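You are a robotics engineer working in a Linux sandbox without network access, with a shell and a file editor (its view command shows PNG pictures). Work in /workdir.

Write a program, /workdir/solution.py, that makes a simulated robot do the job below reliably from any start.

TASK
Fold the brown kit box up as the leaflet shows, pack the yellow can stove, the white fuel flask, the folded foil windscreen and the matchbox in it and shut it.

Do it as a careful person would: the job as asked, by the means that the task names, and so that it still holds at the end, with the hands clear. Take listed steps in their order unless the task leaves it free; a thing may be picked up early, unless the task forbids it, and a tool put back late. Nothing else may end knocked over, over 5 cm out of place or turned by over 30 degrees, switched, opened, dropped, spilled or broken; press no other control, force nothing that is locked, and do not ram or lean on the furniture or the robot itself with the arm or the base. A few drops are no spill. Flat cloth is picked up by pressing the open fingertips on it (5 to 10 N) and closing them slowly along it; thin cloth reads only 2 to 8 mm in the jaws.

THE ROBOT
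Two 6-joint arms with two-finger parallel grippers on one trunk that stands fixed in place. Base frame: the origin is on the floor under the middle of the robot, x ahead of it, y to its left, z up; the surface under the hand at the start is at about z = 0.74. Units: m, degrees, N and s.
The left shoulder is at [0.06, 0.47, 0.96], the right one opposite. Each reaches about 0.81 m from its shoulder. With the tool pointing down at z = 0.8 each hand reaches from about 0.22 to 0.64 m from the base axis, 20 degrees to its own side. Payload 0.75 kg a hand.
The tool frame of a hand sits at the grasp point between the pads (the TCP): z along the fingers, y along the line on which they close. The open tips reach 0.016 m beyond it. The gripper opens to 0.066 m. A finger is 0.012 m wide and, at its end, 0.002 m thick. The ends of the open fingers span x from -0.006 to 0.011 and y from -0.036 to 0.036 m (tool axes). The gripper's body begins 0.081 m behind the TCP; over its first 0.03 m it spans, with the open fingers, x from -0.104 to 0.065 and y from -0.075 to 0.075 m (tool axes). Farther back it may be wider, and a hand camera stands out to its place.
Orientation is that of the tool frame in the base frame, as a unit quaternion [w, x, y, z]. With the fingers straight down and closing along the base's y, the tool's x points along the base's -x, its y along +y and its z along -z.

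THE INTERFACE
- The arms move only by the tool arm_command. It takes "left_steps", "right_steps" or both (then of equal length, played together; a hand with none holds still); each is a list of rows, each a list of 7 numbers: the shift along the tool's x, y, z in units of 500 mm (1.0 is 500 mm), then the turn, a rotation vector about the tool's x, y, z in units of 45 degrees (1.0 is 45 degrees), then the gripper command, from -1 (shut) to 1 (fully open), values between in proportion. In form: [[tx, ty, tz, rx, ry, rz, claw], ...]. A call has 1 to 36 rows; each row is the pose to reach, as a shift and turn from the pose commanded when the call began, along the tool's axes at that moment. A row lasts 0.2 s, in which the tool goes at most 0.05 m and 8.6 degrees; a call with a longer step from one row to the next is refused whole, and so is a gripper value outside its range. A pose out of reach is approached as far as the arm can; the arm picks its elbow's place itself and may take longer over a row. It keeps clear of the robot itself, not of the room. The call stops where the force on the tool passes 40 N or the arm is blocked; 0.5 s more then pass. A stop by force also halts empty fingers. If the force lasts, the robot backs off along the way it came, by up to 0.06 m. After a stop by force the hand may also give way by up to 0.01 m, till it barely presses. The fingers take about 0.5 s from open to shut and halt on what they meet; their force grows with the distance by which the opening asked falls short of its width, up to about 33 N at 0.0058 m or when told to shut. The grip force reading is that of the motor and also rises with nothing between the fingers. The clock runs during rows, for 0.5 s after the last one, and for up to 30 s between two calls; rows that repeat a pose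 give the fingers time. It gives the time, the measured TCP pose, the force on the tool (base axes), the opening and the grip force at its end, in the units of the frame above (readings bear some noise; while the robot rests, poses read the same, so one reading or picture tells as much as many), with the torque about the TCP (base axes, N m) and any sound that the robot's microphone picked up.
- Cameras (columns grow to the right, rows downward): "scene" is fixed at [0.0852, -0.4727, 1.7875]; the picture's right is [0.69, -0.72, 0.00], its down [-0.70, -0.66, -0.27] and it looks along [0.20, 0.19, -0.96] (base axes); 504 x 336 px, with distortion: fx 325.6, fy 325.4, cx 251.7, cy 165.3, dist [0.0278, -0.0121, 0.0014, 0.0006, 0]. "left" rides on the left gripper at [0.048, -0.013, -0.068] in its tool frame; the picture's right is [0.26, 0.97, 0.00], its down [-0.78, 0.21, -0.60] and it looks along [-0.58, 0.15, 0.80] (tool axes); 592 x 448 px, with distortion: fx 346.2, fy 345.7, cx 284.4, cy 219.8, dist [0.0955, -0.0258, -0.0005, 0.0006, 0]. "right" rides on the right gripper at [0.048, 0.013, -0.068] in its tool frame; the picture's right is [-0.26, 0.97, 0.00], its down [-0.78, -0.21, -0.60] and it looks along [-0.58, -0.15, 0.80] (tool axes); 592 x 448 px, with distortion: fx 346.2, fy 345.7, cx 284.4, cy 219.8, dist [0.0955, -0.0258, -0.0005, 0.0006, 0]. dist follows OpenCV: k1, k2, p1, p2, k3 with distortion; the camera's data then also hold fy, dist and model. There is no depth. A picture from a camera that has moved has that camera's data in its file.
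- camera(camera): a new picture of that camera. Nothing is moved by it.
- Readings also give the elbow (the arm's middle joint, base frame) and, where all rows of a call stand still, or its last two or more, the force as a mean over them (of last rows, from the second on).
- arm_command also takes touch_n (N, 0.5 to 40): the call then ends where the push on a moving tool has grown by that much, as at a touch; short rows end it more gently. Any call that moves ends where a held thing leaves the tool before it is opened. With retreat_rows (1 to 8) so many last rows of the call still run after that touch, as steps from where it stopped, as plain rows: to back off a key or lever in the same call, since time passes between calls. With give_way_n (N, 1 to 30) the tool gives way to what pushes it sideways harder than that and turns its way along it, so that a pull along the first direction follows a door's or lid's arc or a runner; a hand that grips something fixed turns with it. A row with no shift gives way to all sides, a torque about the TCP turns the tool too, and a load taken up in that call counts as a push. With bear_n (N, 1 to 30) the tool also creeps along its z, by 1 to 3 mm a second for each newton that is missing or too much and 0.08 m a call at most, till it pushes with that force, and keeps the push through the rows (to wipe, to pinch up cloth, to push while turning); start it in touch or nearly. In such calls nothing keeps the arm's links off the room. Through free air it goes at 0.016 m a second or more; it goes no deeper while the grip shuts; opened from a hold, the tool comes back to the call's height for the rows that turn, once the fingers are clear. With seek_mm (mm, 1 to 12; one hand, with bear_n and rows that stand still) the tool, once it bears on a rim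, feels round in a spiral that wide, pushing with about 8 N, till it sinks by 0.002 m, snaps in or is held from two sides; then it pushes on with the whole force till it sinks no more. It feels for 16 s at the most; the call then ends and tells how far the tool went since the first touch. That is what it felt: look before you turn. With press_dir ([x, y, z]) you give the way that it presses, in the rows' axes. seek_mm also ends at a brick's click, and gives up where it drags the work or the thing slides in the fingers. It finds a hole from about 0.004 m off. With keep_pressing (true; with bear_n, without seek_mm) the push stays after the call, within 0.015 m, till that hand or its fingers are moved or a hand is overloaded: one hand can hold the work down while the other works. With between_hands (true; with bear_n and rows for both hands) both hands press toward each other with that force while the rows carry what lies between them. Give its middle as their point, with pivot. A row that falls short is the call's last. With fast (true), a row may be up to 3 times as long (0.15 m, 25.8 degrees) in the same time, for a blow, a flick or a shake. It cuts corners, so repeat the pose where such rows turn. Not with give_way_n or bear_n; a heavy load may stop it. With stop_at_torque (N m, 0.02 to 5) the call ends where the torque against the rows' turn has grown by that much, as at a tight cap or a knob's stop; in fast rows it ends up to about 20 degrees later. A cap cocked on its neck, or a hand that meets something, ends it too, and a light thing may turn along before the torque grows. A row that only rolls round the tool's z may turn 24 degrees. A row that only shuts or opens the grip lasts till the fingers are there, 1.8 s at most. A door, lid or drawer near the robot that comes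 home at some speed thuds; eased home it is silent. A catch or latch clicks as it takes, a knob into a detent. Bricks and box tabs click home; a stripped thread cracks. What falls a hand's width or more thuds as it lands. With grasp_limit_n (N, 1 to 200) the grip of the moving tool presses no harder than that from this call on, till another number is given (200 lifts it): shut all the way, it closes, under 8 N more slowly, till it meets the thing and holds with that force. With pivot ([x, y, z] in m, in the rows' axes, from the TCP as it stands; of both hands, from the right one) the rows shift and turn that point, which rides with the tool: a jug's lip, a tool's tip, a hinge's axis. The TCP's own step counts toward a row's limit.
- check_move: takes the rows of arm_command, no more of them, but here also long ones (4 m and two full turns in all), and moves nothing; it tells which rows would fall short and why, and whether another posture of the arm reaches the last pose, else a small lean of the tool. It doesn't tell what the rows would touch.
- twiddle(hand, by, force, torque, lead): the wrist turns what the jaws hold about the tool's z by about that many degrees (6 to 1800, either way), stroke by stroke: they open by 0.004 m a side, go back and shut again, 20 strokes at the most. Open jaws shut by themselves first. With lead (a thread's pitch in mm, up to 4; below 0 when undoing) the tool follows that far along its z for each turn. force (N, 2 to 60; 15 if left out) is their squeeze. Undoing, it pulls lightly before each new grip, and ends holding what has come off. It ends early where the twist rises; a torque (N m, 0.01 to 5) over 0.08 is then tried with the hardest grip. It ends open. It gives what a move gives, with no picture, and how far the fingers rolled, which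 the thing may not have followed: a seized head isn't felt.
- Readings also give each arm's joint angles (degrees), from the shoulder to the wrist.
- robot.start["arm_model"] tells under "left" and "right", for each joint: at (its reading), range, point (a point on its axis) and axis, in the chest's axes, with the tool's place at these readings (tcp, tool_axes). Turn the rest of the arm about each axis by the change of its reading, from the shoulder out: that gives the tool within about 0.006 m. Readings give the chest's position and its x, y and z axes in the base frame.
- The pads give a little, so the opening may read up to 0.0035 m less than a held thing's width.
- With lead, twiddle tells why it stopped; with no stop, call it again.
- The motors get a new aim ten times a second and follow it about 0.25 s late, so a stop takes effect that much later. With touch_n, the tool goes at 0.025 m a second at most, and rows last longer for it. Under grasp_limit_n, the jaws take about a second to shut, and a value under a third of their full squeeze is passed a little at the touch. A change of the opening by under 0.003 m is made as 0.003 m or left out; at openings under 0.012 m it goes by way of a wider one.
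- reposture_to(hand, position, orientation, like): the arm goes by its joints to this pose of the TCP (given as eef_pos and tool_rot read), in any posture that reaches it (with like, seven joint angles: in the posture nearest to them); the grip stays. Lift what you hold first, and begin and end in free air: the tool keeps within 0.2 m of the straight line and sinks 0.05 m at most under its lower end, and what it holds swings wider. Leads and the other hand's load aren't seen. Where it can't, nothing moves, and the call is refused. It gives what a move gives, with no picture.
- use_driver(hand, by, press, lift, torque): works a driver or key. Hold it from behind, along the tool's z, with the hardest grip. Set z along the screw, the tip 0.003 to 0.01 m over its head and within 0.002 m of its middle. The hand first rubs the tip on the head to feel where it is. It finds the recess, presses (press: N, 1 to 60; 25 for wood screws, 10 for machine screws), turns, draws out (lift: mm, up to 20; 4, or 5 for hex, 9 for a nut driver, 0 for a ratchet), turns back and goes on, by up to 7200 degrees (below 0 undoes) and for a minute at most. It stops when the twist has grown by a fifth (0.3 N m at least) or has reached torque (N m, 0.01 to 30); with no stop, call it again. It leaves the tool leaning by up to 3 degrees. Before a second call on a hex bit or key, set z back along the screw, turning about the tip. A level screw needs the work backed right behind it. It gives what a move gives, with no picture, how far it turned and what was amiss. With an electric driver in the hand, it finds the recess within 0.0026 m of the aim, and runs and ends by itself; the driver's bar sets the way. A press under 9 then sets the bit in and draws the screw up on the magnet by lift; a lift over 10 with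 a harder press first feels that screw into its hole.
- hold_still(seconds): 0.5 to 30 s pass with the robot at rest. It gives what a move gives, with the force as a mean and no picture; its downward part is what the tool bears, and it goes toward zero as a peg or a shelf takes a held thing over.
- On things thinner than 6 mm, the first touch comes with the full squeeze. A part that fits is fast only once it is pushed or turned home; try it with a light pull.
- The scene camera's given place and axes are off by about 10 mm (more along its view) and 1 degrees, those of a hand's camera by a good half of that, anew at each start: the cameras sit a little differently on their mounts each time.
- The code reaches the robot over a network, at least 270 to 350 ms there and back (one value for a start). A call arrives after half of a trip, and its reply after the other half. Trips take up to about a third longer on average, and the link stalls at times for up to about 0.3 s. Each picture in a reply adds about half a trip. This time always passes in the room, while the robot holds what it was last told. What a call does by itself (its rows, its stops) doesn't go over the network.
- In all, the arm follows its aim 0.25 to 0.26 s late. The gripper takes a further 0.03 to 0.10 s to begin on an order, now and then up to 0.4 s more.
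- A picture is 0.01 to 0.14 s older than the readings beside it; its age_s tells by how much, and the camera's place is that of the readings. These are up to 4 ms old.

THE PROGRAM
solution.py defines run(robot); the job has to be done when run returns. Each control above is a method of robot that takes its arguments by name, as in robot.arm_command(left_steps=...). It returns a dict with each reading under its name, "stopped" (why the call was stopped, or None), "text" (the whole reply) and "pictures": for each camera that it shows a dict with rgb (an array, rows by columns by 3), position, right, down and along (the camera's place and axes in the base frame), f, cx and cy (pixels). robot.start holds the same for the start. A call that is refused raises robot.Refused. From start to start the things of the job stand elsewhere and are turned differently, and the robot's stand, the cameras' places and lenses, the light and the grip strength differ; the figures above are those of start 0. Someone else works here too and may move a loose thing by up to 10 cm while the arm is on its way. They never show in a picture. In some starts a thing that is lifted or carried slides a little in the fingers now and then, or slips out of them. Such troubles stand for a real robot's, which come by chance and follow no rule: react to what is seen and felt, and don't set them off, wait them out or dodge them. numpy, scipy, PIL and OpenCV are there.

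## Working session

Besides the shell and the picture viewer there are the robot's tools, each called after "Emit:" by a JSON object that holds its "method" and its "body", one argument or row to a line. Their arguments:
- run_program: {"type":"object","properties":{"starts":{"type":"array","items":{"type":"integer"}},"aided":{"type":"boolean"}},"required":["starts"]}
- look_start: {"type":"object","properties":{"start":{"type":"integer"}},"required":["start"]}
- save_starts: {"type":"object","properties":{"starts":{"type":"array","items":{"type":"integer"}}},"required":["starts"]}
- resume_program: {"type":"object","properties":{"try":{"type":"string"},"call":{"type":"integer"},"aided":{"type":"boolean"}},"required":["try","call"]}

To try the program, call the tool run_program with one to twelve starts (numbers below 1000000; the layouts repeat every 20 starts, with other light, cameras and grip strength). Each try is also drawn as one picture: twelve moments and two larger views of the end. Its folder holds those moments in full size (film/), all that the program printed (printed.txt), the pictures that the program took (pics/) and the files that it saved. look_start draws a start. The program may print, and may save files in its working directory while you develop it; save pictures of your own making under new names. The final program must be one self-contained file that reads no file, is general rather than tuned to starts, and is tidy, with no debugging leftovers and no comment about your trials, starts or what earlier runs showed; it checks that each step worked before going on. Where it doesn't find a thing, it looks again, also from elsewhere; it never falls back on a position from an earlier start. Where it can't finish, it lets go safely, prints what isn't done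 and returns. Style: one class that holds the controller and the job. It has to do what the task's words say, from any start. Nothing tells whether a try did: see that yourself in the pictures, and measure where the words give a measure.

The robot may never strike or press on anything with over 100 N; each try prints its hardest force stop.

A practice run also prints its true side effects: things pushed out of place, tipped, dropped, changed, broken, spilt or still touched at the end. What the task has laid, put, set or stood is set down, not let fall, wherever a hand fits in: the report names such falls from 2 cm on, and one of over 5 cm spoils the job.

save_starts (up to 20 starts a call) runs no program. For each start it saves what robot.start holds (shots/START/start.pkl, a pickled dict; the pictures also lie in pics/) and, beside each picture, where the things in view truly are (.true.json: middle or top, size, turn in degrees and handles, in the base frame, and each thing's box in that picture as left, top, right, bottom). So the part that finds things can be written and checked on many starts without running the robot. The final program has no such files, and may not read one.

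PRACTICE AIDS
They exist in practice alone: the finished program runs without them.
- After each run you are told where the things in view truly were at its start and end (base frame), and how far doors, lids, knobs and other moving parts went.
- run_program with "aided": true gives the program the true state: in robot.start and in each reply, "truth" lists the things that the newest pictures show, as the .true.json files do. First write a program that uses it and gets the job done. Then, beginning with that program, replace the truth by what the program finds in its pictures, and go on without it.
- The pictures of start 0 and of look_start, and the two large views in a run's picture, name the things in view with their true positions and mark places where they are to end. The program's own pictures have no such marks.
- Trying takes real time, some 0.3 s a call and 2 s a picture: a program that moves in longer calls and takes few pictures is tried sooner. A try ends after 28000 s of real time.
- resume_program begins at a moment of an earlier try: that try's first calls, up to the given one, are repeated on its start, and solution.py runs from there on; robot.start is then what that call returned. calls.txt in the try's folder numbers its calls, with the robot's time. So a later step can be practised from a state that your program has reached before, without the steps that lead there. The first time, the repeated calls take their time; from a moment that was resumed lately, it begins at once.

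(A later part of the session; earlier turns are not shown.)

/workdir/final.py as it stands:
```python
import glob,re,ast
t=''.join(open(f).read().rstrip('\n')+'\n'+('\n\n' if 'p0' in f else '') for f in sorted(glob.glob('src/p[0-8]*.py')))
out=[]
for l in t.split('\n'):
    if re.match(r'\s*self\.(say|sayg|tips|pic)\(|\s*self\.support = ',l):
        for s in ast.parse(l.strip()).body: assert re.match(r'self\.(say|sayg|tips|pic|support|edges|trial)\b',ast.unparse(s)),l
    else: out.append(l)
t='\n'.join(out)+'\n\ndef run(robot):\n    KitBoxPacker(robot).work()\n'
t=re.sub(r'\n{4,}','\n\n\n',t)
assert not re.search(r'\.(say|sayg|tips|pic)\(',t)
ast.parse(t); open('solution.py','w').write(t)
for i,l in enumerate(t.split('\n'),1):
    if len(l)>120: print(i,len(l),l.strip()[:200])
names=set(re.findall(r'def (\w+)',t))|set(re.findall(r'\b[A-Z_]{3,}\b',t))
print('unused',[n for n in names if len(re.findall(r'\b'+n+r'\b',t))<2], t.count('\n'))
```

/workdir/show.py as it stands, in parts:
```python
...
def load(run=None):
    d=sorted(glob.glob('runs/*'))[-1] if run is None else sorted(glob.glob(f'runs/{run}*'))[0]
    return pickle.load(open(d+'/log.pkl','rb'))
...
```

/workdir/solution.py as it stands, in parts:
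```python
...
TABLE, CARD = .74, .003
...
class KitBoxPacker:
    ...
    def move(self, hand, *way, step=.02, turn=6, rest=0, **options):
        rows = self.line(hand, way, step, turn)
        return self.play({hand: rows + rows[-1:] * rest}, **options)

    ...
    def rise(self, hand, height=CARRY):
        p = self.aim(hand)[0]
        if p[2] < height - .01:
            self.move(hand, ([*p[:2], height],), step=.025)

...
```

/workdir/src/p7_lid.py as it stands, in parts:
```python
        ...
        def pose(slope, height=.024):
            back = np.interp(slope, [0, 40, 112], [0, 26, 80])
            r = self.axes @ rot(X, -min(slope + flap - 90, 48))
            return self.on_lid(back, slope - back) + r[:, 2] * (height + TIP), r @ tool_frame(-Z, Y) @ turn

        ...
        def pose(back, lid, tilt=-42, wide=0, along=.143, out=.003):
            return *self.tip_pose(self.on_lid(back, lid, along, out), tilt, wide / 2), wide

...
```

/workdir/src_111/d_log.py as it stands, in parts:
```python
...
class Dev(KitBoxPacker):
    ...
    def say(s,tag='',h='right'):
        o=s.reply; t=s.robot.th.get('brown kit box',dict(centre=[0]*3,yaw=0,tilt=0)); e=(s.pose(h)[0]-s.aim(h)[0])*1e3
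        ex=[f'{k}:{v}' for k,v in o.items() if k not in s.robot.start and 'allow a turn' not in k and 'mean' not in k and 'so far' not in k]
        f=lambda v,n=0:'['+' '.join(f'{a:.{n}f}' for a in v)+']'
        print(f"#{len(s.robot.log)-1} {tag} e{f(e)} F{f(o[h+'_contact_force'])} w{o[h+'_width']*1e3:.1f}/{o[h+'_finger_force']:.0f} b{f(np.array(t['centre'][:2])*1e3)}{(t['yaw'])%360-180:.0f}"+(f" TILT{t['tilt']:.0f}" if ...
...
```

```bash
cd /workdir; cat src/p7_lid.py; cat src/d_log.py
```

```text
    # ------------------------------------------------------------------ the lid
    def on_lid(self, back, lid, along=.1825, out=0):
        """A point so far along the lid and off its outer face, with the back wall and the lid at these angles."""
        b, f = np.radians([back, back + lid])
        return self.at(0, -.0965 - .053 * np.cos(b) - along * np.cos(f) - out * np.sin(f),
                       CARD / 2 + .053 * np.sin(b) + along * np.sin(f) - out * np.cos(f))

    def hold_pose(self, back=0):
        """The left hand round the near side wall, leaning toward its own shoulder."""
        r = self.axes @ rot(X, -47)
        return self.at(-.0965, .05, .038) + r[:, 2] * (TIP + back), r @ tool_frame(-Z, X)

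    def hold_box(self):
        """Take the near side wall from above with the left hand; returns whether it is between the fingers."""
        self.swing('right', PARK['right'] + Z * .11, DOWN, OPEN)
        p, r = self.hold_pose()
        self.swing('left', self.hold_pose(.07)[0] + Z * .04, r, .05)
        self.move('left', (p + Z * .045,))
        self.settle('left', .002, 2)
        self.move('left', (p,), step=.008, rest=1)
        self.move('left', (None, None, 0), grasp_limit_n=200, rest=3)
        self.move('left', (None, None, None, -Z * 10), rest=1)
        self.say('holding', 'left')
        return self.reply['left_width'] > .001

    def let_box_go(self):
        self.move('left', (None, None, .03, np.zeros(3)), (None,), (self.aim('left')[0] + Z * .02,),
                  (self.hold_pose(.05)[0] + Z * .04,), (self.hold_pose(.12)[0] + Z * .04,), step=.02)

    def raise_back(self):
        """Lift the lid by its flap till the back wall stands, and let it sink to where it stays;
        returns whether the flap stayed in the fingers."""
        self.locate((0, -.15), .34)
        flap, start = self.angle('flap'), self.lid_slope * (self.lid_slope > 6)

        def pose(slope, height=.024):
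            back = np.interp(slope, [0, 40, 112], [0, 26, 80])
            r = self.axes @ rot(X, -min(slope + flap - 90, 48))
            return self.on_lid(back, slope - back) + r[:, 2] * (height + TIP), r @ tool_frame(-Z, Y) @ turn

        turn = np.eye(3)
        turn = self.best_turn([pose(a) for a in range(0, 113, 16)])
        self.go_over(*pose(start, .07), .04)
        self.move('right', pose(start, .07), pose(start))
        self.move('right', (None, None, 0), grasp_limit_n=12, rest=3)
        for part in np.array_split(np.linspace(start, 112, 29)[1:], 3):
            self.move('right', *[pose(a) for a in part], step=.012, rest=1)
            self.pic('scene'); self.say(f'raised {part[-1]}')
        self.wait(10)
        held = self.reply['right_width'] > .001
        self.move('right', *[pose(a) for a in np.arange(112, 55, -4)], step=.012)
        self.move('right', (None, None, .03), rest=2)
        self.move('right', pose(56, .08), (pose(56, .08)[0] + Z * .04,))
        self.pic('scene'); self.say('released')
        self.expect({'back wall': 36, 'lid': 10, 'flap': 71}, 8 if held else 15)
        return held

    def shut_lid(self):
        """Push the lid over from behind, tuck the flap with the other finger and press it home;
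        if the lid lands on a wall, go back and return False."""
        self.locate((0, -.08), .38)
        self.outward = -self.axes[:, 1]
        back, lid = self.angle('back wall'), self.angle('lid')

        def pose(back, lid, tilt=-42, wide=0, along=.143, out=.003):
            return *self.tip_pose(self.on_lid(back, lid, along, out), tilt, wide / 2), wide

        self.turn = np.eye(3)
        self.turn = self.best_turn([pose(*a)[:2] for a in ((back, lid), (90, 54), (90, 54, 5), (90, 81, 46))])
        p, r, _ = pose(back, lid, along=.2, out=.05)
        self.swing('right', [*p[:2], TABLE + .3], r, 0)
        self.move('right', (p, r), pose(back, lid, along=.11, out=.03))
        self.say('behind')
        pushing = [pose(back + (90 - back) * s, lid + (40 - lid) * s, along=.11 + .025 * s)
                   for s in np.linspace(0, 1, 10)]
        pushing += [pose(90, 47, along=.139), pose(90, 54)]
        forking = ([pose(90, 54, -42, w) for w in np.linspace(0, .064, 9)]
                   + [pose(90, 54, t, .064) for t in range(-40, 7, 5)])
        self.move('right', *pushing, step=.012)
        self.pic('scene'); self.say('54')
        self.move('right', *forking, rest=1)
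        self.pic('scene', 'right'); self.say('forked')
        self.move('right', *[pose(90, 54, np.interp(w, [.035, .052], [19, 5]), w) for w in np.linspace(.064, .031, 11)],
                  rest=1, grasp_limit_n=10)
        self.say('tucked')
        self.let_box_go()
        self.say('left off')
        way = [pose(90, a, a - 35, np.interp(a, [54, 72], [.028, .024]), np.interp(a, [54, 81], [.143, .149]))
               for a in (*range(57, 82, 3), 81)]
        self.play({'right': self.line('right', way, .012, 6),
                   'left': self.line('left', [(self.aim('left')[0] + [0, .2, .06],)], .04, 6)})
        self.pic('scene', 'right'); self.say('in')
        self.park('left')
        if self.reply['right_contact_force'][2] < 9:
            self.settle('right', .005, 2)
        if self.pose('right')[0][2] > way[-1][0][2] + .012:
            self.move('right', *way[::-1], *forking[::-1], *pushing[::-1], (p, r), ([*p[:2], TABLE + .3],), step=.012)
            self.expect_sprung_lid()
            return False
        self.move('right', *[pose(90, 81, t, w, .152) for t, w in np.linspace((46, .034), (0, .04), 10)], rest=1)
        self.pic('scene'); self.say('level')
        self.move('right', *[pose(90, 81, -3, w, .152) for w in np.linspace(.04, .016, 5)],
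                  pose(90, 90, -3, .016, .152), step=.006, rest=1)
        self.settle('right', .003, 2)
        self.pic('scene'); self.say('down')
        self.wait(15)
        self.move('right', (None, None, None, np.zeros(3)), (self.aim('right')[0] + Z * .1,), step=.005)
        self.pic('scene', 'right'); self.say('off')
        return True

    def stays_shut(self):
        """Look at the lid and press it down where it is ajar; returns False if it has sprung open."""
        for bearing in (0, 70, -50, 30):
            self.expect({'back wall': 88, 'flap': 88, 'far wing': 91, 'near wing': 91,
                         'far back ear': 89, 'near back ear': 89}, 1.5)
            self.expect({'lid': 90}, 12)
            self.doubt(PLACE, [.008, .015, 2.5])
            picture = self.look('right', self.origin, .36, bearing)
            if self.find_good([picture], 'stove', self.origin, .075)[0] > .4:
                self.expect_sprung_lid()
                return False
            if self.follow(picture):
                if self.lid_slope > 177:
                    return True
                p = self.at(0, .055, .058 + TIP)
                self.go_over(p, DOWN, 0, .2)
                self.move('right', (p,), step=.01)
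                self.wait(20)
                self.move('right', (p + Z * .1,), step=.008)
        raise Trouble('the lid is not seen to lie level')

    def expect_sprung_lid(self):
        self.expect({'back wall': 42, 'lid': 36}, 15)
        self.expect({'flap': 73}, 6)

    def bring_lid_over(self):
        """With the left hand holding the box, raise the lid and shut it; returns whether it went home."""
        self.place_box(MEETING_PLACE, (.022, .04) if self.lid_slope > 55 else (.012, .02), (0, 0), .36)
        if self.hold_box() and (self.lid_slope > 38 or self.raise_back()):
            return self.shut_lid()
        self.let_box_go()
        self.park('left')
        return False

    def close(self):
        for _ in range(3):
            if (self.lid_slope > 150 or self.bring_lid_over()) and self.stays_shut():
                return
        raise Trouble('the lid is not shut')

    # ------------------------------------------------------------------ the job
    def fold_sides(self):
        self.fold_up('far side', WALL_PLACE, (.0965, .065), X, .0525, 84, 160)
        self.fold_up('near side', SIDE_PLACE, (-.0965, .02), -X, .0525, 84, 160)

    def fold_ears(self):
        for side, end in ((1, 1), (1, -1), (-1, -1), (-1, 1)):
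            self.fold_ear(side, end)

    def fold_lid_edges(self):
        self.fold_up('flap', LID_PLACE, (0, -.332), -Y, .0455, 88, 170)
        self.fold_up('far wing', LID_PLACE, (.092, -.255), X, .0425, 92, 170)
        self.fold_up('near wing', WING_PLACE, (-.092, -.255), -X, .0425, 92, 170)

    def withdraw(self):
        """Put back what is carried, let go of the rest and take both hands away."""
        for hand in HANDS:
            self.target[hand] = self.read_joints(hand)
            carrying = hand in self.taken_at and self.opening[hand] == 0 and self.reply[hand + '_width'] > .03
            with contextlib.suppress(Trouble, self.robot.Refused):
                if carrying:
                    p, axes = self.taken_at[hand]
                    self.swing(hand, [*p[:2], CARRY], axes)
                    self.move(hand, (p,), step=.008, rest=1)
                self.move(hand, (None, None, min(self.reply[hand + '_width'] + .02, OPEN), np.zeros(3)), rest=3)
                self.move(hand, (self.aim(hand)[0] + Z * .06,))
            with contextlib.suppress(Trouble, self.robot.Refused):
                self.park(hand)

    def work(self):
        """Do the steps in their order; one that goes wrong is begun afresh, but not for ever."""
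        steps = [('find the blank', self.calibrate), ('fold the sides up', self.fold_sides),
                 ('fold the ears in', self.fold_ears), ('roll the front wall over', self.fold_front),
                 ('fold the flap and the wings', self.fold_lid_edges), ('pack the goods', self.pack),
                 ('shut the lid', self.close)]
        setbacks = 0
        while steps and setbacks < 3:
            try:
                self.say('STEP ' + steps[0][1].__name__)
                steps[0][1]()
                del steps[0]
            except (Trouble, self.robot.Refused) as trouble:
                print(f'Could not {steps[0][0]}: {trouble}')
                self.say(f'TROUBLE {trouble}')
                setbacks += 1
                self.withdraw()
        if steps:
            print('Not done:', ', '.join(name for name, _ in steps))
        else:
            self.park('right')
            print('The box is folded, packed and shut.')
import pickle
SHORT={'front wall':'F','wall top':'T','inner wall':'I','right side':'SR','left side':'SL','right front ear':'eRF','left front ear':'eLF','right back ear':'eRB','left back ear':'eLB','back wall':'B','lid':'L','left lid wing':'wL','right lid wing':'wR','lid flap':'fl'}
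SH='floor SL SR eLF eLB eRF eRB F T I B L wL wR fl'.split()
class Spy:
    def __init__(s,robot):
        s.r=robot; s.start=robot.start; s.Refused=robot.Refused; s.log=[dict(robot.start,call='start',n=0)]; s.th={}; s.shown={}; s.out=open('out.txt','w'); s.note(robot.start); s.owner=None
    def note(s,o):
        s.last=o
        for t in o.get('truth') or []: s.th[t['name']]=t
    def __getattr__(s,name):
        f=getattr(s.r,name)
        def g(**k):
            o=f(**k); s.note(o); s.log.append(dict({a:b for a,b in o.items() if a!='text'},call=name,n=len(s.log),args={a:b for a,b in k.items() if not a.endswith('steps')},snap=s.owner.dump() if s.owner else None)); return o
        return g
    def angles(s):
        return ' '.join(f"{SHORT[t['name'][14:]]}={t['now']:.0f}" for t in sorted(s.last.get('truth') or [],key=lambda t:list(SHORT).index(t['name'][14:]) if t['name'][14:] in SHORT else 0) if 'now' in t and t['name'][14:] in SHORT and abs(t['now'])>1.4 and (abs(t['now']-s.shown.get(t['name'],0))>1.2 and not s.shown.update({t['name']:t['now']})))
    def wall(s):
        T={t['name'][14:]:t for t in s.last.get('truth') or [] if t['name'].startswith('brown')}
        if 'front wall' in T or 'wall top' not in T or '' not in T: return ''
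        b=T['']; t=T['wall top']; d=rot(Z,180-b['yaw'])@(np.array(t['centre'])-b['centre'])
        return 'F~%.0f z%.0f'%(np.degrees(np.arctan2(d[2]-(b['centre'][2]-.7415),d[1]-.0965)),(b['centre'][2]-.7415)*2e3)
class Dev(KitBoxPacker):
    def dump(s): return dict(state=s.state.copy(),spread=s.spread.astype(np.float32),lag=dict(s.lag),target=dict(s.target),command=dict(s.command),goods=dict(s.goods),board=s.board,card_tone=dict(s.card_tone),trim=dict(s.trim),push=dict(s.push),opening=dict(s.opening),mount=s.mount,adrift=set(s.adrift),gauge=s.gauge,folded=set(s.folded))
    def tbox(s):
        t=s.robot.th['brown kit box']; return np.array([*t['centre'][:2],.74]),rot(Z,t['yaw']-180)
    def say(s,tag='',h='right'):
        o=s.reply; t=s.robot.th.get('brown kit box',dict(centre=[0]*3,yaw=0,tilt=0)); e=(s.pose(h)[0]-s.aim(h)[0])*1e3
        ex=[f'{k}:{v}' for k,v in o.items() if k not in s.robot.start and 'allow a turn' not in k and 'mean' not in k and 'so far' not in k]
        f=lambda v,n=0:'['+' '.join(f'{a:.{n}f}' for a in v)+']'
        print(f"#{len(s.robot.log)-1} {tag} e{f(e)} F{f(o[h+'_contact_force'])} w{o[h+'_width']*1e3:.1f}/{o[h+'_finger_force']:.0f} b{f(np.array(t['centre'][:2])*1e3)}{(t['yaw'])%360-180:.0f}"+(f" TILT{t['tilt']:.0f}" if t.get('tilt',0)>1.5 else ''),s.robot.angles(),s.robot.wall(),s.depth(),*[x[-110:][:75] for x in ex],file=s.robot.out,flush=True)
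    def depth(s):
        T={t['name'][14:]:t for t in s.robot.last.get('truth') or [] if t['name'].startswith('brown')}
        if not getattr(s,'rolling',0) or 'inner wall' not in T: return ''
        t=T['inner wall']; a=np.array(t['pivot']); e=a+.05*unit(np.array(t['centre'])-a); p,r=s.pose('right'); n=np.sign(r[:,1]@s.outward)
        f=lambda x:'%.0f,%.0f'%((x-p)@r[:,1]*n*1e3,(TIP-(x-p)@r[:,2])*1e3)
        return f'E{f(e)} A{f(a)} t{np.degrees(np.arcsin(r[:,2]@s.outward)):.0f}'
    def tips(s,tag):
        p,r=s.pose('right'); w=s.reply['right_width']; n=s.outward; o,B=s.tbox(); i,u=s.tip_now(-w/2)-o,s.tip_now(w/2)-o
        print(f"  {tag} t{np.degrees(np.arcsin(r[:,2]@n)):.1f} q{s.reply['right_wrist_torque']@np.cross(n,Z):.1f} F{s.reply['right_contact_force'][2]:.0f} i{i@n*1e3:.1f},{i[2]*1e3:.1f} o{u@n*1e3:.1f},{u[2]*1e3:.1f} g{s.reply['right_finger_force']:.0f}",'STOP' if s.reply['stopped'] else '',end=';',file=s.robot.out)
    oracle=False; gauge=np.zeros(3)
    def true_angles(s):
        T={t['name'][14:]:t for t in s.robot.last.get('truth') or [] if t['name'].startswith('brown')}
        return {n:T[k]['now'] for n in NAMES for k in [n.replace('far ','left ').replace('near ','right ').replace('wing','lid wing').replace('flap','lid flap')] if k in T and 'now' in T[k]}
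    def track(s,*a):
        r=KitBoxPacker.track(s,*a); s.sc.append(f'{r:.2f}'[1:]); return r
    def follow(s,pic,*a):
        v=s.vague(); s.robot.log[-1].setdefault('prior',(s.state.copy(),s.spread.copy())); t=s.robot.th.get('brown kit box'); A=s.true_angles(); s.lastpic=pic; p0=s.state.copy(); s.sc=[]
        ok=KitBoxPacker.follow(s,pic,*a); s.robot.log[-1]['post']=s.state.copy()
        tp=np.r_[t['centre'][:2],t['yaw']%360-180]+s.gauge if t else p0[PLACE]; pe=(p0[PLACE]-tp)*[1e3,1e3,1]; e=(s.state[PLACE]-tp)*[1e3,1e3,1]
        if t and ok and not s.started: s.gauge=s.gauge+s.state[PLACE]-tp
        d=' '.join(f"{SH[i]}:{x:.0f}/{A.get(n,np.nan):.0f}" for i,(n,x) in enumerate(zip(NAMES,s.state[FOLDS])) if n in v or abs(x-A.get(n,p0[FOLDS][i]))>9.5).replace('/nan','')
        print(f"V#{len(s.robot.log)-1} {pic['hand'][0]} {' '.join(s.sc)}{'' if ok else '!'} p{pe[0]:.0f},{pe[1]:.0f},{pe[2]:.0f} e{e[0]:.1f},{e[1]:.1f},{e[2]:.1f} {d}",*(['VAGUE']+s.vague() if s.vague() else []),file=s.robot.out,flush=True)
        return ok
    started=False
    def locate(s,*a,**k):
        try: KitBoxPacker.locate(s,*a,**k)
        except Trouble:
            if not (s.oracle and s.robot.th): raise
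            print('WRONG lost',file=s.robot.out)
        t=s.robot.th.get('brown kit box')
        if s.oracle and t and any(x['name']=='brown kit box' for x in s.robot.last['truth']):
            tp=np.r_[t['centre'][:2],t['yaw']%360-180]+s.gauge
            if np.abs((s.state[PLACE]-tp)/[.006,.006,2]).max()>1: print('WRONG place',file=s.robot.out); s.forget(PLACE,tp,[.004,.004,1.5]); s.follow(s.lastpic)
        bad={n:x for n,x in s.true_angles().items() if abs(x-s.angle(n))>12 and n not in('wall top','inner wall') and 'front ear' not in n or abs(x-s.angle(n))>25}
        if s.oracle and bad: print('WRONG',*bad,file=s.robot.out); s.expect(bad,2); s.follow(s.lastpic)
    NAMES={'stove':'yellow can stove','flask':'white fuel flask','windscreen':'folded foil windscreen','matchbox':'matchbox'}
    def sayg(s,name,score,foot,yaw):
        t=s.robot.th.get(s.NAMES[name],dict(centre=np.zeros(3),yaw=0)); e=(foot-t['centre'])*1e3
        print(f"G#{len(s.robot.log)-1} {name} {score:.2f} at {foot[0]:.3f},{foot[1]:.3f} e{e[0]:.0f},{e[1]:.0f},{(yaw-t['yaw']+90)%180-90:.0f}",file=s.robot.out,flush=True)
    quiet=True
    def pic(s,*cams):
        for c in () if s.quiet else cams: s.robot.camera(camera=c)
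def run(robot):
    spy=Spy(robot); c=Dev(spy); spy.owner=c
    try: job(c)
    except Trouble as e: print('TROUBLE',e); print('TROUBLE',e,file=spy.out,flush=True)
    except Exception:
        import traceback; traceback.print_exc(file=spy.out); print(traceback.format_exc()[-400:]); spy.out.flush()
    finally:
        P=[(o['n'],k,p.pop('rgb')) for o in spy.log for k,p in (o.get('pictures') or {}).items()]
        for i in range(0,len(P),40): pickle.dump(P[i:i+40],open(f'rgb{i//40}.pkl','wb'))
        pickle.dump(spy.log,open('log.pkl','wb'))
```

```bash
cd /workdir; cat src/p0_head.py src/p1_motion.py; cut -c1-220 runs/116_start201/out.txt | head -70
```

```text
"""Fold a roll-end mailer box, pack four goods in it and shut it."""
import contextlib
import itertools
import re

import cv2
import numpy as np
from scipy.ndimage import gaussian_filter1d
from scipy.spatial.transform import Rotation

# ---- arms: waist, shoulder, elbow, forearm roll, wrist pitch, tool roll (degrees)
HANDS = ('left', 'right')
OTHER = {'left': 'right', 'right': 'left'}
SHOULDER = {'left': np.array([.06, .47, .96]), 'right': np.array([.06, -.47, .96])}
MIRROR = {'left': np.array([-1, 1, 1, -1, 1, -1]), 'right': np.ones(6)}
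UPPER, FORE, HAND = np.hypot(.06, .3), .3, .1998
BEND = np.degrees(np.arctan2(.06, .3))
Q_LOW = np.array([-170, -95, 24, -168, -100, -168])
Q_HIGH = np.array([170, 67, 172, 168, 122, 168])
FRICTION = np.array([.2, .52, .5, .14, .15, .3])     # how far each joint trails its command
STIFFNESS = np.array([1.4, 4.5, 4., .4, .8, .3])     # N m per degree
OPEN, TIP = .066, .0165
TABLE, CARD = .74, .003
STAND = .183                                         # the hands stay farther ahead than this
BOARD = (.17, .28, .009)
# where the box lies (x, y, yaw) for work on its walls, on its lid, and with both hands
WALL_PLACE, LID_PLACE, MEETING_PLACE = (.43, -.385, -4), (.4, -.385, 3), (.372, -.277, 0)
# and so that a fingertip beside the near side or the near wing is clear of the table's edge
SIDE_PLACE, WING_PLACE = (.452, -.385, -8), (.428, -.385, 2)
MAX_TILT, PIN, GRIP, DRAG = 42, 23, 10, .00025
CARRY = TABLE + .105
FORK = .055                                          # where along the front wall the right hand works
PARK = {'left': np.array([.33, .30, .96]), 'right': np.array([.36, -.47, .96])}
# length, width and height of each good, and the force to grip it with
GOODS = {'stove': ((.058, .058, .045), 10), 'flask': ((.086, .046, .024), 8),
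         'matchbox': ((.053, .036, .017), 4), 'windscreen': ((.095, .04, .018), 4)}
BERTHS = {'stove': (-.048, -.04), 'flask': (.033, -.042), 'windscreen': (.03, .036), 'matchbox': (-.053, .036)}
# two rounds of views over the table: the point looked at, the bearing and the lean
SURVEYS = [[(.4, .2, -90, -20), (.4, .1, -120, -20), (.35, .05, -30, -10), (.35, .25, 0, -20)],
           [(.5, .2, -30, 0), (.48, .05, -50, 0), (.35, .15, -60, 0), (.35, -.05, -75, 0)]]
BODY = np.array([[.06, 0, -.055], *itertools.product((-.104, -.05, 0, .065), (-.075, -.025, .025, .075), [-.081])])
DOWN = np.diag([-1., 1., -1.])
X, Y, Z = np.eye(3)


def rot(axis, degrees):
    c, s = np.cos(np.radians(degrees)), np.sin(np.radians(degrees))
    x, y, z = axis
    k = np.array([[0, -z, y], [z, 0, -x], [-y, x, 0]])
    return np.eye(3) + s * k + (1 - c) * k @ k


def from_rotvec(v):
    return Rotation.from_rotvec(v).as_matrix()


def to_rotvec(m):
    return Rotation.from_matrix(m).as_rotvec()


def unit(v):
    return np.asarray(v, float) / np.linalg.norm(v)


def tool_frame(along, closing):
    """Tool axes from the direction of the fingers and the line on which they close."""
    z = unit(along)
    y = unit(closing - z * np.dot(closing, z))
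    return np.array([np.cross(y, z), y, z]).T


def links(hand, q):
    """Tool pose, and a point and the axis of each joint."""
    a = rot(Z, q[0])
    elbow = SHOULDER[hand] + a @ rot(Y, q[1]) @ [.06, 0, .3]
    b = a @ rot(Y, q[1] + q[2] - 90)
    wrist = elbow + b[:, 0] * FORE
    c = b @ rot(X, q[3]) @ rot(Y, q[4])
    axes = c @ rot(X, q[5]) @ rot(Y, 90)
    return (wrist + axes[:, 2] * HAND, axes,
            np.array([SHOULDER[hand], SHOULDER[hand], elbow, wrist, wrist, wrist]),
            np.array([a[:, 2], a[:, 1], a[:, 1], b[:, 0], c[:, 1], c[:, 0]]))


def forward(hand, q):
    return links(hand, q)[:2]


def inverse(hand, p, axes, near=None):
    """Joint angles for a tool pose; a pose beyond reach shows as a straight elbow."""
    w = p - axes[:, 2] * HAND - SHOULDER[hand]
    d = np.clip(np.linalg.norm(w), .02, UPPER + FORE - 1e-5)
    waist = np.degrees(np.arctan2(w[1], w[0]))
    inner = np.degrees(np.arccos((UPPER ** 2 + FORE ** 2 - d * d) / (2 * UPPER * FORE)))
    lift = np.degrees(np.arccos((UPPER ** 2 + d * d - FORE ** 2) / (2 * UPPER * d)))
    shoulder = 90 - np.degrees(np.arctan2(w[2], np.hypot(w[0], w[1]))) - lift - BEND
    elbow = 180 - inner + BEND
    m = (rot(Z, waist) @ rot(Y, shoulder + elbow - 90)).T @ axes @ rot(Y, -90)
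    wrist = np.degrees([np.arctan2(m[1, 0], -m[2, 0]), np.arccos(np.clip(m[0, 0], -1, 1)),
                        np.arctan2(m[0, 1], m[0, 2])])
    if near is not None:
        both = np.array([wrist, wrist * [1, -1, 1] + [180, 0, 180]])
        both = (both - near[3:] + 180) % 360 - 180 + near[3:]
        wrist = both[np.abs(both - near[3:]).sum(1).argmin()]
    return np.array([waist, shoulder, elbow, *wrist])


def joint_margin(q):
    return np.minimum(q - Q_LOW, Q_HIGH - q).min(-1)


def gravity_sag(hand, q):
    """How far the joints hang below their command."""
    _, axes, points, joint_axes = links(hand, q)
    masses = [((points[1] + points[2]) / 2, .8, 1), ((points[2] + points[3]) / 2, .9, 2),
              (points[3] + axes[:, 2] * .09, .9, 5)]
    torque = np.array([sum(joint_axes[j] @ np.cross(c - points[j], -9.8 * m * Z)
                           for c, m, last in masses if j <= last) for j in range(6)])
    return torque * [0, .08, .15, .7, .25, 0]


class Trouble(Exception):
    """A step did not work."""


class KitBoxPacker:
    def __init__(self, robot):
        self.robot = robot
        self.reply = robot.start
        self.random = np.random.default_rng(0)
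        self.state, self.spread = np.zeros(FOLDS.stop), np.zeros((FOLDS.stop, FOLDS.stop))
        self.state[PLACE] = WALL_PLACE
        self.mount, self.card_tone, self.fingers_seen = {}, {}, set()
        self.board, self.goods, self.taken_at, self.mislaid = None, {}, {}, False
        self.command, self.target, self.lag, self.trim, self.push, self.opening = {}, {}, {}, {}, {}, {}
        self.clicks, self.folded, self.locked = 0, set(), {}
        self.adrift = set(HANDS)                         # hands whose commanded pose is known only roughly
        for hand in HANDS:
            self.resync(hand)
            self.opening[hand] = OPEN
            (p, axes), picture = self.read_pose(hand), robot.start['pictures'][hand]
            turn = Rotation.from_matrix(np.array([picture['right'], picture['down'], picture['along']]).T).as_matrix()
            self.mount[hand] = (picture['position'] - p) @ axes, axes.T @ turn
            self.doubt(ARM[hand], ARM_SPREAD)

    @property
    def offset(self):
        """The true joint angles less their readings."""
        return {hand: self.state[ARM[hand]][:6] for hand in HANDS}

    @property
    def origin(self):
        return np.array([*self.state[PLACE][:2], TABLE])

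    @property
    def axes(self):
        return rot(Z, self.state[PLACE][2])

    @property
    def lid_slope(self):
        """From 0 with the lid flat on the table to 180 with the box shut."""
        return self.angle('back wall') + self.angle('lid')

    # ------------------------------------------------------------------ motion
    def read_pose(self, hand):
        w, x, y, z = self.reply[hand + '_tool_rot']
        return np.array(self.reply[hand + '_eef_pos']), Rotation.from_quat([x, y, z, w]).as_matrix()

    def read_joints(self, hand):
        coarse = np.delete(self.reply[hand + '_joint angles'], 2) * MIRROR[hand]
        return inverse(hand, self.read_pose(hand)[0], forward(hand, coarse)[1], coarse)

    def pose(self, hand):
        """Where the tool truly is."""
        return forward(hand, self.read_joints(hand) + self.offset[hand])

    def aim(self, hand):
        """Where the tool was last sent."""
        return forward(hand, self.target[hand] + self.offset[hand])

    def above_aim(self, hand):
        return self.pose(hand)[0][2] - self.aim(hand)[0][2]

    def resync(self, hand):
        self.command[hand] = self.read_pose(hand)
        self.target[hand] = self.read_joints(hand)
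        self.lag[hand], self.trim[hand], self.push[hand] = np.zeros(6), np.zeros(6), np.zeros(3)

    def recover(self, hands):
        """After a stop the robot holds the hands about where they are."""
        for hand in hands:
            self.resync(hand)
            self.adrift.add(hand)

    def reposture(self, hand, q):
        """Go to a posture by the robot's own joint move, which also fixes the commanded pose."""
        p, axes = forward(hand, q)
        x, y, z, w = Rotation.from_matrix(axes).as_quat()
        with contextlib.suppress(self.robot.Refused):
            self.note(self.robot.reposture_to(hand=hand, position=list(p), orientation=[w, x, y, z],
                                              like=list(np.insert(q * MIRROR[hand], 2, 0))))
            self.resync(hand)
            self.command[hand] = p, axes
            self.adrift.discard(hand)

    def line(self, hand, way, step, turn):
        """Rows (joints, opening, push) through the poses of way; None keeps a value."""
        (p0, r0), q = self.aim(hand), self.target[hand] + self.offset[hand]
        opening, push0, rows = self.opening[hand], self.push[hand], []
        for point in way:
            p, r, wide, push = (*point, None, None, None)[:4]
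            p, r = p0 if p is None else np.asarray(p, float), r0 if r is None else r
            opening = opening if wide is None else wide
            push = push0 if push is None else np.asarray(push, float)
            v = to_rotvec(r0.T @ r)
            n = int(max(np.linalg.norm(p - p0) / step, np.degrees(np.linalg.norm(v)) / turn,
                        np.linalg.norm(push - push0) / 4)) + 1
            for s in np.arange(1, n + 1) / n:
                q = inverse(hand, p0 + s * (p - p0), r0 @ from_rotvec(s * v), q)
                rows.append((q - self.offset[hand], opening, push0 + s * (push - push0)))
            p0, r0, push0 = p, r, push
        return rows

    def commanded(self, hand, q, push):
        """The pose to command so that the joints come to rest at q and the tips push as asked."""
        self.lag[hand] = np.clip(self.lag[hand] + 4 * (q - self.target[hand]), -FRICTION, FRICTION)
        self.target[hand], self.push[hand] = q, push
        p, axes, points, joint_axes = links(hand, q)
        torque = (joint_axes * np.cross(p + axes[:, 2] * TIP - points, push)).sum(1)
        return forward(hand, q + self.lag[hand] + self.trim[hand] - gravity_sag(hand, q) + torque / STIFFNESS)

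    def play(self, rows, carrying=False, **options):
        """Send rows (a list for each hand); returns why the robot stopped early, or None.
        Card that slips in the fingers is no reason to stop, unless something is being carried."""
        if min(joint_margin(q) for own in rows.values() for q, _, _ in own) < -4:
            raise Trouble('a move is beyond the reach of an arm')
        count = max(map(len, rows.values()))
        queue = self.subdivide({hand: [(*self.commanded(hand, q, push), wide)
                                       for q, wide, push in own + own[-1:] * (count - len(own))]
                                for hand, own in rows.items()})
        while next(iter(queue.values())):
            steps = {hand: self.steps(hand, poses[:36]) for hand, poses in queue.items()}
            n = min(map(len, steps.values()))
            self.note(self.robot.arm_command(**{hand + '_steps': steps[hand][:n] for hand in steps}, **options))
            stopped = self.reply['stopped']
            slipped = stopped and not carrying and re.search(r'row (\d+).*left the tool', stopped)
            earlier = dict(self.command)
            for hand, poses in queue.items():
                for _ in range(min(int(slipped[1]), n) if slipped else n):
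                    earlier[hand] = self.command[hand]
                    *self.command[hand], self.opening[hand] = poses.pop(0)
            if slipped:
                count = 1 + len(next(iter(queue.values())))
                for hand in HANDS:
                    queue[hand] = ([(*self.command[hand], self.opening[hand])] * count + queue.get(hand, []))[-count:]
                    self.halted(hand, earlier[hand])
                queue = self.subdivide(queue)
            elif stopped or any('out of reach' in key for key in self.reply):
                self.recover(HANDS if stopped else queue)
                return stopped or 'out of reach'
        return None

    def steps(self, hand, poses):
        """The rows of one call, which end before the tool has turned half round."""
        p0, r0 = self.command[hand]
        rows = [[*(r0.T @ (p - p0) / .5), *np.degrees(to_rotvec(r0.T @ r)) / 45,
                 float(np.clip(2 * wide / OPEN - 1, -1, 1))] for p, r, wide in poses]
        return list(itertools.takewhile(lambda row: np.linalg.norm(row[3:6]) < 3.6, rows))

    def halted(self, hand, earlier):
        """A stop in mid-row makes the pose of that moment the command; the joints run on a little beyond it."""
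        q = self.read_joints(hand)
        overrun = 1.25 * (inverse(hand, *self.command[hand], q) - inverse(hand, *earlier, q))
        sag = gravity_sag(hand, q)
        self.command[hand] = forward(hand, q - np.clip(overrun, sag - FRICTION, sag + FRICTION))
        self.adrift.add(hand)

    def subdivide(self, queue):
        """Split the rows that are longer than the robot takes."""
        out = {hand: [] for hand in queue}
        before = {hand: self.command[hand] for hand in queue}
        for row in zip(*queue.values()):
            steps = {hand: (p - before[hand][0], to_rotvec(before[hand][1].T @ r), wide)
                     for hand, (p, r, wide) in zip(queue, row)}
            n = 1 + int(max(max(np.linalg.norm(d) / .048, np.linalg.norm(v) / .146) for d, v, _ in steps.values()))
            for hand, (d, v, wide) in steps.items():
                p0, r0 = before[hand]
                out[hand] += [(p0 + d * s, r0 @ from_rotvec(v * s), wide) for s in np.arange(1, n + 1) / n]
                before[hand] = out[hand][-1][:2]
        return out

    def move(self, hand, *way, step=.02, turn=6, rest=0, **options):
        rows = self.line(hand, way, step, turn)
        return self.play({hand: rows + rows[-1:] * rest}, **options)

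    def swing(self, hand, p, axes, opening=None):
        """Go to a pose along a straight line in joint space."""
        q0, q1 = self.target[hand], inverse(hand, np.asarray(p, float), axes) - self.offset[hand]
        p0 = forward(hand, q0)[0]
        n = 1 + int(max(np.abs(q1 - q0).max() / 7, np.linalg.norm(p - p0) / .04))
        wide, self.trim[hand] = self.opening[hand] if opening is None else opening, np.zeros(6)
        stopped = self.play({hand: [(q0 + (q1 - q0) * s, wide, np.zeros(3)) for s in np.arange(1, n + 1) / n]})
        if hand in self.adrift:
            self.reposture(hand, q1)
        return stopped

    def rise(self, hand, height=CARRY):
        p = self.aim(hand)[0]
        if p[2] < height - .01:
            self.move(hand, ([*p[:2], height],), step=.025)

    def park(self, hand):
        """Take a hand out of the way; the right one stays above a raised lid."""
        above = .11 * (hand == 'right' and 30 < self.lid_slope < 170)
        if np.linalg.norm(self.aim(hand)[0] - PARK[hand] - Z * above) > .02:
            self.rise(hand, CARRY + 1.6 * above)
            self.swing(hand, PARK[hand] + Z * above, DOWN, OPEN)

    def settle(self, hand, tolerance=.001, tries=3):
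        """In free air, work off what the tool is left off its aim by the joints' friction."""
        for _ in range(tries):
            miss = self.target[hand] - self.read_joints(hand)
            if np.linalg.norm(self.aim(hand)[0] - self.pose(hand)[0]) < tolerance:
                break
            off = np.abs(miss) > .04
            turned = off & (miss * self.lag[hand] < 0)
            self.trim[hand] += np.where(off & ~turned, miss, 0)
            self.lag[hand] = np.where(off, np.sign(miss) * FRICTION, self.lag[hand])
            self.move(hand, (None,), rest=1)

    def wait(self, seconds):
        self.note(self.robot.hold_still(seconds=seconds))
        if self.reply['stopped']:
            self.recover(HANDS)
        return self.reply['stopped']

    def note(self, reply):
        self.reply = reply
        self.clicks += str(reply.get('heard')).count('click')
V#2 r .88 p-1,2,1 e1.7,1.4,0.1 L:26
#4 behind e[-1 -1 -3] F[1 -1 3] w0.0/19 b[376 -286]0 F=90 T=77 I=102 SR=89 eRF=90 eRB=83 L=23 wL=92 wR=93 fl=66  B~29 C38,70 tip-234,211
#5 54 e[1 -3 -2] F[2 -2 4] w0.0/18 b[376 -286]-1 B=90 L=50  B~91 C47,-0 tip87,148
#6 forked e[1 0 -1] F[-6 -6 1] w64.0/0 b[376 -286]-1 eRB=90 L=56 fl=82  B~91 C8,19 tip86,120
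#7 tucked e[-1 2 0] F[3 5 2] w31.2/2 b[376 -286]-1 L=60 fl=130  B~83 C3,30 tip41,117
#8 left off e[-0 1 0] F[3 4 1] w31.2/2 b[376 -287]-1 SL=88  B~83 C3,30 tip40,116
#9 in e[0 -1 -1] F[-6 -10 4] w24.5/2 b[376 -289]-1 L=82 fl=142  B~88 C7,28 tip51,51
#11 BACK e[0 0 0] F[-5 -6 7] w66.1/10 b[377 -287]0 L=37 fl=81  B~89 C-8,36 tip52,177 ol passed its limit at 64 N (the readings are from after the stop); the com
V#14 r .86 .86 .87 p6,-17,1 e2.5,1.7,0.5 B:45 L:49/46
#22 holding e[1 -2 -1] F[3 -4 10] w1.9/31 b[376 -275]-2 eRB=86 B=47 fl=78  C71,-93 tip-78,228
V#24 r .87 p-1,4,1 e1.6,3.8,0.7 
#26 behind e[0 -0 -1] F[2 -3 3] w0.0/0 b[376 -274]-2 L=46  B~46 C70,34 tip-79,228
#27 54 e[1 -1 -2] F[-8 -2 1] w0.0/0 b[378 -272]0 L=60 wL=90 wR=92  B~84 C37,-2 tip80,129
#28 forked e[1 -1 -2] F[-7 -7 0] w64.0/0 b[378 -272]0 eRB=89  B~83 C-6,25 tip79,128
#29 tucked e[-0 2 -0] F[4 5 1] w31.0/2 b[378 -272]-1 fl=127  B~83 C2,28 tip45,113
#30 left off e[-1 1 -0] F[4 3 1] w31.0/1 b[378 -274]-1 L=62 fl=126  B~83 C1,26 tip46,112
#31 in e[1 -2 -1] F[-7 -10 3] w23.4/2 b[379 -276]-1 L=82 fl=139  B~88 C4,25 tip53,48
#33 level e[-1 -0 -3] F[8 7 -2] w41.0/0 b[378 -276]-1 fl=94  B~88 C6,5 tip87,36
#34 down e[-1 1 -2] F[1 1 3] w17.3/0 b[378 -285]-1 L=92 fl=88  B~87 C6,-0 tip86,9
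#36 off e[-2 2 -4] F[-1 1 -6] w17.5/0 b[378 -285]-1   B~87 C1,-100 tip86,7
V#38 r .85 .85 .86 p-0,14,-0 e2.7,2.8,0.4 L:97/93
#39 DONE e[-1 1 -1] F[8 2 1] w65.9/0 b[378 -285]-1 eLB=90 B=88 F~93 z-1 B~87 
```

```bash
cd /workdir; sed -n 1,16p runs/116_start201/calls.txt | cut -c1-260; ls runs/116_start201 runs/116_start201/film; python3 - <<'E'
import pickle,numpy as np
L=pickle.load(open('runs/116_start201/log.pkl','rb'))
for o in L[8:14]:
    print(o['n'],o['call'],o['stopped'],o['right_eef_pos'],o['right_contact_force'],o['left_eef_pos'],o['left_contact_force'],o['right_joint angles'])
    print([ (k,v) for k,v in o.items() if 'limit' in k])
E
```

```text
1 2.1 s arm_command
2 3.2 s reposture_to
3 5.9 s arm_command
4 7.0 s reposture_to
5 7.5 s camera
6 9.9 s arm_command
7 10.4 s camera
8 12.6 s arm_command
9 12.9 s camera
10 17.3 s arm_command
11 17.7 s camera
12 21.8 s arm_command
13 22.2 s camera
14 24.8 s arm_command
15 25.2 s camera
16 31.5 s arm_command
runs/116_start201:
calls.txt
film
film.png
log.pkl
out.txt
pics
printed.txt
rgb0.pkl
solution.py

runs/116_start201/film:
00_3172s.png
01_3172s.png
02_3172s.png
03_3172s.png
04_3172s.png
05_3172s.png
06_3303s.png
07_3303s.png
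08_3303s.png
09_3303s.png
10_3303s.png
11_3303s.png
8 arm_command None [0.3793, -0.2553, 0.8942] [2.7, 3.9, 1.2] [0.2843, -0.1418, 0.9106] [6.5, -13.7, -2.7] [42.0, 20.4, 0.0, 97.3, -16.0, 76.4, 49.4]
[]
9 arm_command None [0.3811, -0.2232, 0.8267] [-5.6, -9.7, 3.6] [0.2837, 0.0598, 0.976] [6.1, -8.1, -0.9] [51.1, 45.6, 0.0, 77.9, -28.5, 95.5, 61.1]
[]
10 arm_command None [0.3811, -0.2229, 0.8266] [-5.2, -7.1, 2.8] [0.3291, 0.2977, 0.9575] [1.8, -1.6, -2.7] [51.2, 45.7, 0.0, 77.8, -28.5, 95.6, 61.2]
[]
11 arm_command stopped in row 17 (right hand): the force on the tool passed its limit at 64 N (the readings are from after the stop); the commanded pose is now the measured one [0.3794, -0.2719, 0.9232] [-5.4, -5.5, 7.3] [0.3298, 0.2982, 0.9581] [0.5, 0.0, 0.9] [32.1, 8.1, 0.0, 106.7, -0.7, 64.7, 34.4]
[]
12 arm_command None [0.2847, -0.2545, 1.0002] [6.9, 5.5, 1.7] [0.3298, 0.2981, 0.9581] [0.1, -1.0, 0.1] [45.8, -7.0, 0.0, 109.6, -3.1, 78.7, 48.7]
[]
13 reposture_to None [0.2825, -0.2639, 0.9955] [5.3, 6.3, 1.0] [0.3298, 0.2981, 0.9581] [-0.1, 0.5, 0.7] [43.8, -7.9, 0.0, 111.4, -1.5, 78.3, 46.4]
[]
```

```bash
cd /workdir; cp -r src src_116; python3 - <<'E'
f='src/p7_lid.py'; t=open(f).read()
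a="""        self.move('right', *pushing, step=.012)
"""
b="""        tucking = [pose(90, 54, np.interp(w, [.035, .052], [19, 5]), w) for w in np.linspace(.064, .031, 11)]
"""+a
assert a in t; t=t.replace(a,b)
a="""        self.move('right', *[pose(90, 54, np.interp(w, [.035, .052], [19, 5]), w) for w in np.linspace(.064, .031, 11)],
                  rest=1, grasp_limit_n=10)
"""
b="""        self.move('right', *tucking, rest=1, grasp_limit_n=10)
"""
assert a in t; t=t.replace(a,b)
a="""            self.move('right', *way[::-1], *forking[::-1], *pushing[::-1], (p, r), ([*p[:2], TABLE + .3],), step=.012)
"""
b="""            for part in (way, tucking, forking, [(p, r), *pushing]):
                if self.move('right', *part[::-1], step=.012, rest=1):
                    break
                self.say('back')
            self.rise('right', TABLE + .3)
"""
assert a in t; t=t.replace(a,b)
open(f,'w').write(t)
E
./mk.sh e52.py; sed -i 's/way\[-1\]\[0\]\[2\] + .012:/way[-1][0][2] + LIM.pop(0):/' solution.py; grep -c LIM solution.py
```

```text
2
```

Emit:
{"method": "resume_program", "body": {
  "try": "113_start201",
  "call": 1399,
  "aided": true
}}

```text
start 201: the program ran to its end; ended at 3322 s after 44 calls; force stops 0; side effects: none; picture: runs/117_start201/film.png
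truly, at the start (base frame, m): brown kit box middle [0.358, -0.316, 0.741], turned 164.0 degrees; yellow can stove middle [0.338, 0.166, 0.772], turned 33.0 degrees; brown kit box inside top [0.357, -0.317, 0.743], turned 164.0 degrees; white fuel flask middle [0.42, 0.112, 0.761], turned 33.0 degrees; folded foil windscreen middle [0.466, 0.041, 0.758], turned 33.0 degrees; matchbox middle [0.409, 0.212, 0.757], turned 123.0 degrees; brown kit box inner wall middle [0.408, -0.14, 0.741], turned to -0.0 degrees (shut 90.0, open 0.0); brown kit box wall top middle [0.4, -0.169, 0.741], turned to -0.0 degrees (shut 90.0, open 0.0); brown kit box front wall middle [0.392, -0.197, 0.741], turned to -0.0 degrees (shut 90.0, open 0.0); brown kit box right front ear middle [0.274, -0.164, 0.741], turned to -0.0 degrees (shut 90.0, open 0.0); brown kit box left front ear middle [0.51, -0.232, 0.741], turned to -0.0 degrees (shut 90.0, open 0.0); kit goods board middle [0.418, 0.116, 0.75], turned 33.0 degrees; brown kit box right side middle [0.239, -0.282, 0.741], turned to 0.0 degrees (shut 90.0, open 0.0); brown kit box left side middle [0.476, -0.35, 0.741], turned to 0.0 degrees (shut 90.0, open 0.0); box leaflet middle [0.665, -0.292, 0.873], turned -97.0 degrees; brown kit box back wall middle [0.323, -0.434, 0.741], turned to -0.0 degrees (shut 90.0, open 0.0)
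truly, at the end (base frame, m): yellow can stove middle [0.335, -0.35, 0.766], turned 74.0 degrees; brown kit box inside top [0.382, -0.301, 0.743], turned -179.0 degrees; white fuel flask middle [0.413, -0.341, 0.755], turned 1.0 degrees; brown kit box back wall middle [0.383, -0.397, 0.768], turned to 87.6 degrees (shut 90.0, open 0.0); brown kit box left back ear middle [0.451, -0.392, 0.768], turned to 89.5 degrees (shut 90.0, open 0.0); brown kit box lid middle [0.382, -0.306, 0.794], turned to 92.4 degrees (shut 90.0, open 0.0); brown kit box right lid wing middle [0.291, -0.304, 0.773], turned to 92.1 degrees (shut 90.0, open 0.0); brown kit box right side middle [0.285, -0.3, 0.768], turned to 89.3 degrees (shut 90.0, open 0.0); brown kit box left side middle [0.479, -0.298, 0.768], turned to 89.3 degrees (shut 90.0, open 0.0); kit goods board middle [0.418, 0.116, 0.75], turned 33.0 degrees; brown kit box wall top middle [0.381, -0.206, 0.795], turned to 77.2 degrees (shut 90.0, open 0.0); brown kit box inner wall middle [0.381, -0.209, 0.77], turned to 101.9 degrees (shut 90.0, open 0.0); brown kit box front wall middle [0.381, -0.202, 0.768], turned to 89.6 degrees (shut 90.0, open 0.0); box leaflet middle [0.684, -0.293, 0.873], turned -93.0 degrees; green camp t-shirt middle [0.661, -0.66, 0.775], its own corners (two of the hem, then the upper outer ends) [[0.742, -0.665, 0.742], [0.666, -0.683, 0.741], [0.645, -0.562, 0.741], [0.722, -0.733, 0.743]], the middle of its top edge [0.575, -0.605, 0.742], 17% lying open
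truly, parts that move: brown kit box inner wall turns from 90 (shut) to 0 (open) degrees: -0 at the start, -0 to 101.9 on the way, 101.9 at the end; brown kit box wall top turns from 90 (shut) to 0 (open) degrees: -0 at the start, -0 to 77.3 on the way, 77.2 at the end; brown kit box front wall turns from 90 (shut) to 0 (open) degrees: -0 at the start, -0 to 89.6 on the way, 89.6 at the end; brown kit box right front ear turns from 90 (shut) to 0 (open) degrees: -0 at the start, -0 to 89.6 on the way, 89.6 at the end; brown kit box left front ear turns from 90 (shut) to 0 (open) degrees: -0 at the start, -0 to -0 on the way, -0 at the end; brown kit box right side turns from 90 (shut) to 0 (open) degrees: 0 at the start, 0 to 89.3 on the way, 89.3 at the end; brown kit box left side turns from 90 (shut) to 0 (open) degrees: 0 at the start, 0 to 89.3 on the way, 89.3 at the end; brown kit box back wall turns from 90 (shut) to 0 (open) degrees: -0 at the start, -0 to 90.5 on the way, 87.6 at the end
False
True
```

```bash
cd /workdir; cut -c1-200 runs/117_start201/out.txt; python3 final.py
```

```text
V#2 r .88 p-1,2,1 e1.6,1.4,0.2 L:26
#4 behind e[-1 -1 -3] F[1 -1 3] w0.0/19 b[376 -286]0 F=90 T=77 I=102 SR=89 eRF=90 eRB=83 L=23 wL=92 wR=93 fl=66  B~29 C39,69 tip-234,211
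#5 54 e[0 -2 -2] F[2 -2 4] w0.0/18 b[376 -286]-1 B=90 L=51  B~91 C46,-1 tip87,147
#6 forked e[0 1 -2] F[-6 -6 1] w64.0/0 b[376 -286]-1 eRB=90 L=56 fl=82  B~91 C9,19 tip87,119
#7 tucked e[-1 2 0] F[3 5 2] w31.2/2 b[376 -286]-1 L=60 fl=130  B~83 C3,30 tip41,117
#8 left off e[-0 1 0] F[3 4 1] w31.2/2 b[376 -287]-1 SL=88  B~83 C4,31 tip40,117
#9 in e[-0 -1 -2] F[-6 -10 4] w24.5/2 b[376 -289]-1 L=82 fl=142  B~87 C7,29 tip51,50
#11 back e[-1 1 -3] F[7 8 -1] w26.0/2 b[376 -289]0 L=64 fl=139  B~83 C6,28 tip39,105
#12 back e[1 -1 -2] F[-6 -7 -1] w64.4/0 b[376 -290]0 L=61 fl=78  B~82 C-6,25 tip79,128
#13 back e[-1 1 -3] F[0 1 3] w30.8/0 b[376 -290]0 B=83  B~83 C35,-5 tip81,124
#15 back e[-1 1 -2] F[-6 6 0] w0.0/24 b[376 -290]0 eRB=86 eLB=86 B=49 L=48  B~50 C187,-80 tip-62,226
#16 BACK e[1 -0 -2] F[-0 1 -6] w0.0/25 b[376 -290]0   B~50 C100,-177 tip-62,226
V#18 r .83 .83 .83 p2,0,0 e2.9,2.6,0.8 B:39 L:62/48
#26 holding e[0 0 0] F[7 -15 4] w1.9/31 b[380 -289]0   C68,-93 tip-67,226  far as the arm can:row 3 (row 3: joint 2 at its end (1 is at the shoulder)
V#28 r .79 .79 .81 p-1,2,1 e3.9,3.2,0.6 
#30 behind e[-0 -2 -2] F[1 -1 4] w0.0/24 b[380 -289]0   B~48 C78,29 tip-66,226
#31 54 e[-0 -2 -2] F[2 -1 4] w0.0/24 b[384 -283]3 eRB=89 L=60 wR=92  B~83 C39,-1 tip78,132
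#32 forked e[-0 -1 -2] F[-8 -6 0] w64.0/0 b[384 -283]2   B~82 C-4,25 tip78,129
#33 tucked e[-0 2 -1] F[2 3 -0] w30.6/2 b[382 -285]1 fl=129  B~83 C3,28 tip43,114
#34 left off e[-1 1 -1] F[1 2 1] w30.6/1 b[382 -287]1   B~83 C2,28 tip43,114
#35 in e[0 -2 -2] F[-8 -10 2] w23.2/3 b[383 -288]0 L=82 fl=142  B~88 C6,27 tip51,50
#38 level e[-1 0 -3] F[6 6 -2] w38.6/0 b[382 -288]1 fl=93  B~88 C6,5 tip88,36
#39 down e[-1 1 -1] F[2 2 4] w17.7/0 b[382 -299]1 L=92 fl=88  B~87 C6,0 tip86,10
#41 off e[-3 2 -4] F[-1 -0 -6] w17.7/0 b[382 -299]1   B~87 C1,-100 tip86,7
V#43 r .83 .83 .84 p2,13,-0 e2.5,5.3,0.5 L:96/92
#44 DONE e[-0 0 2] F[6 1 1] w65.9/0 b[382 -299]1 eLB=90 B=88 F~94 z-1 B~87 
unused ['MORPH_ELLIPSE', 'INTER_LINEAR', 'BORDER_CONSTANT', '__init__'] 1699
```

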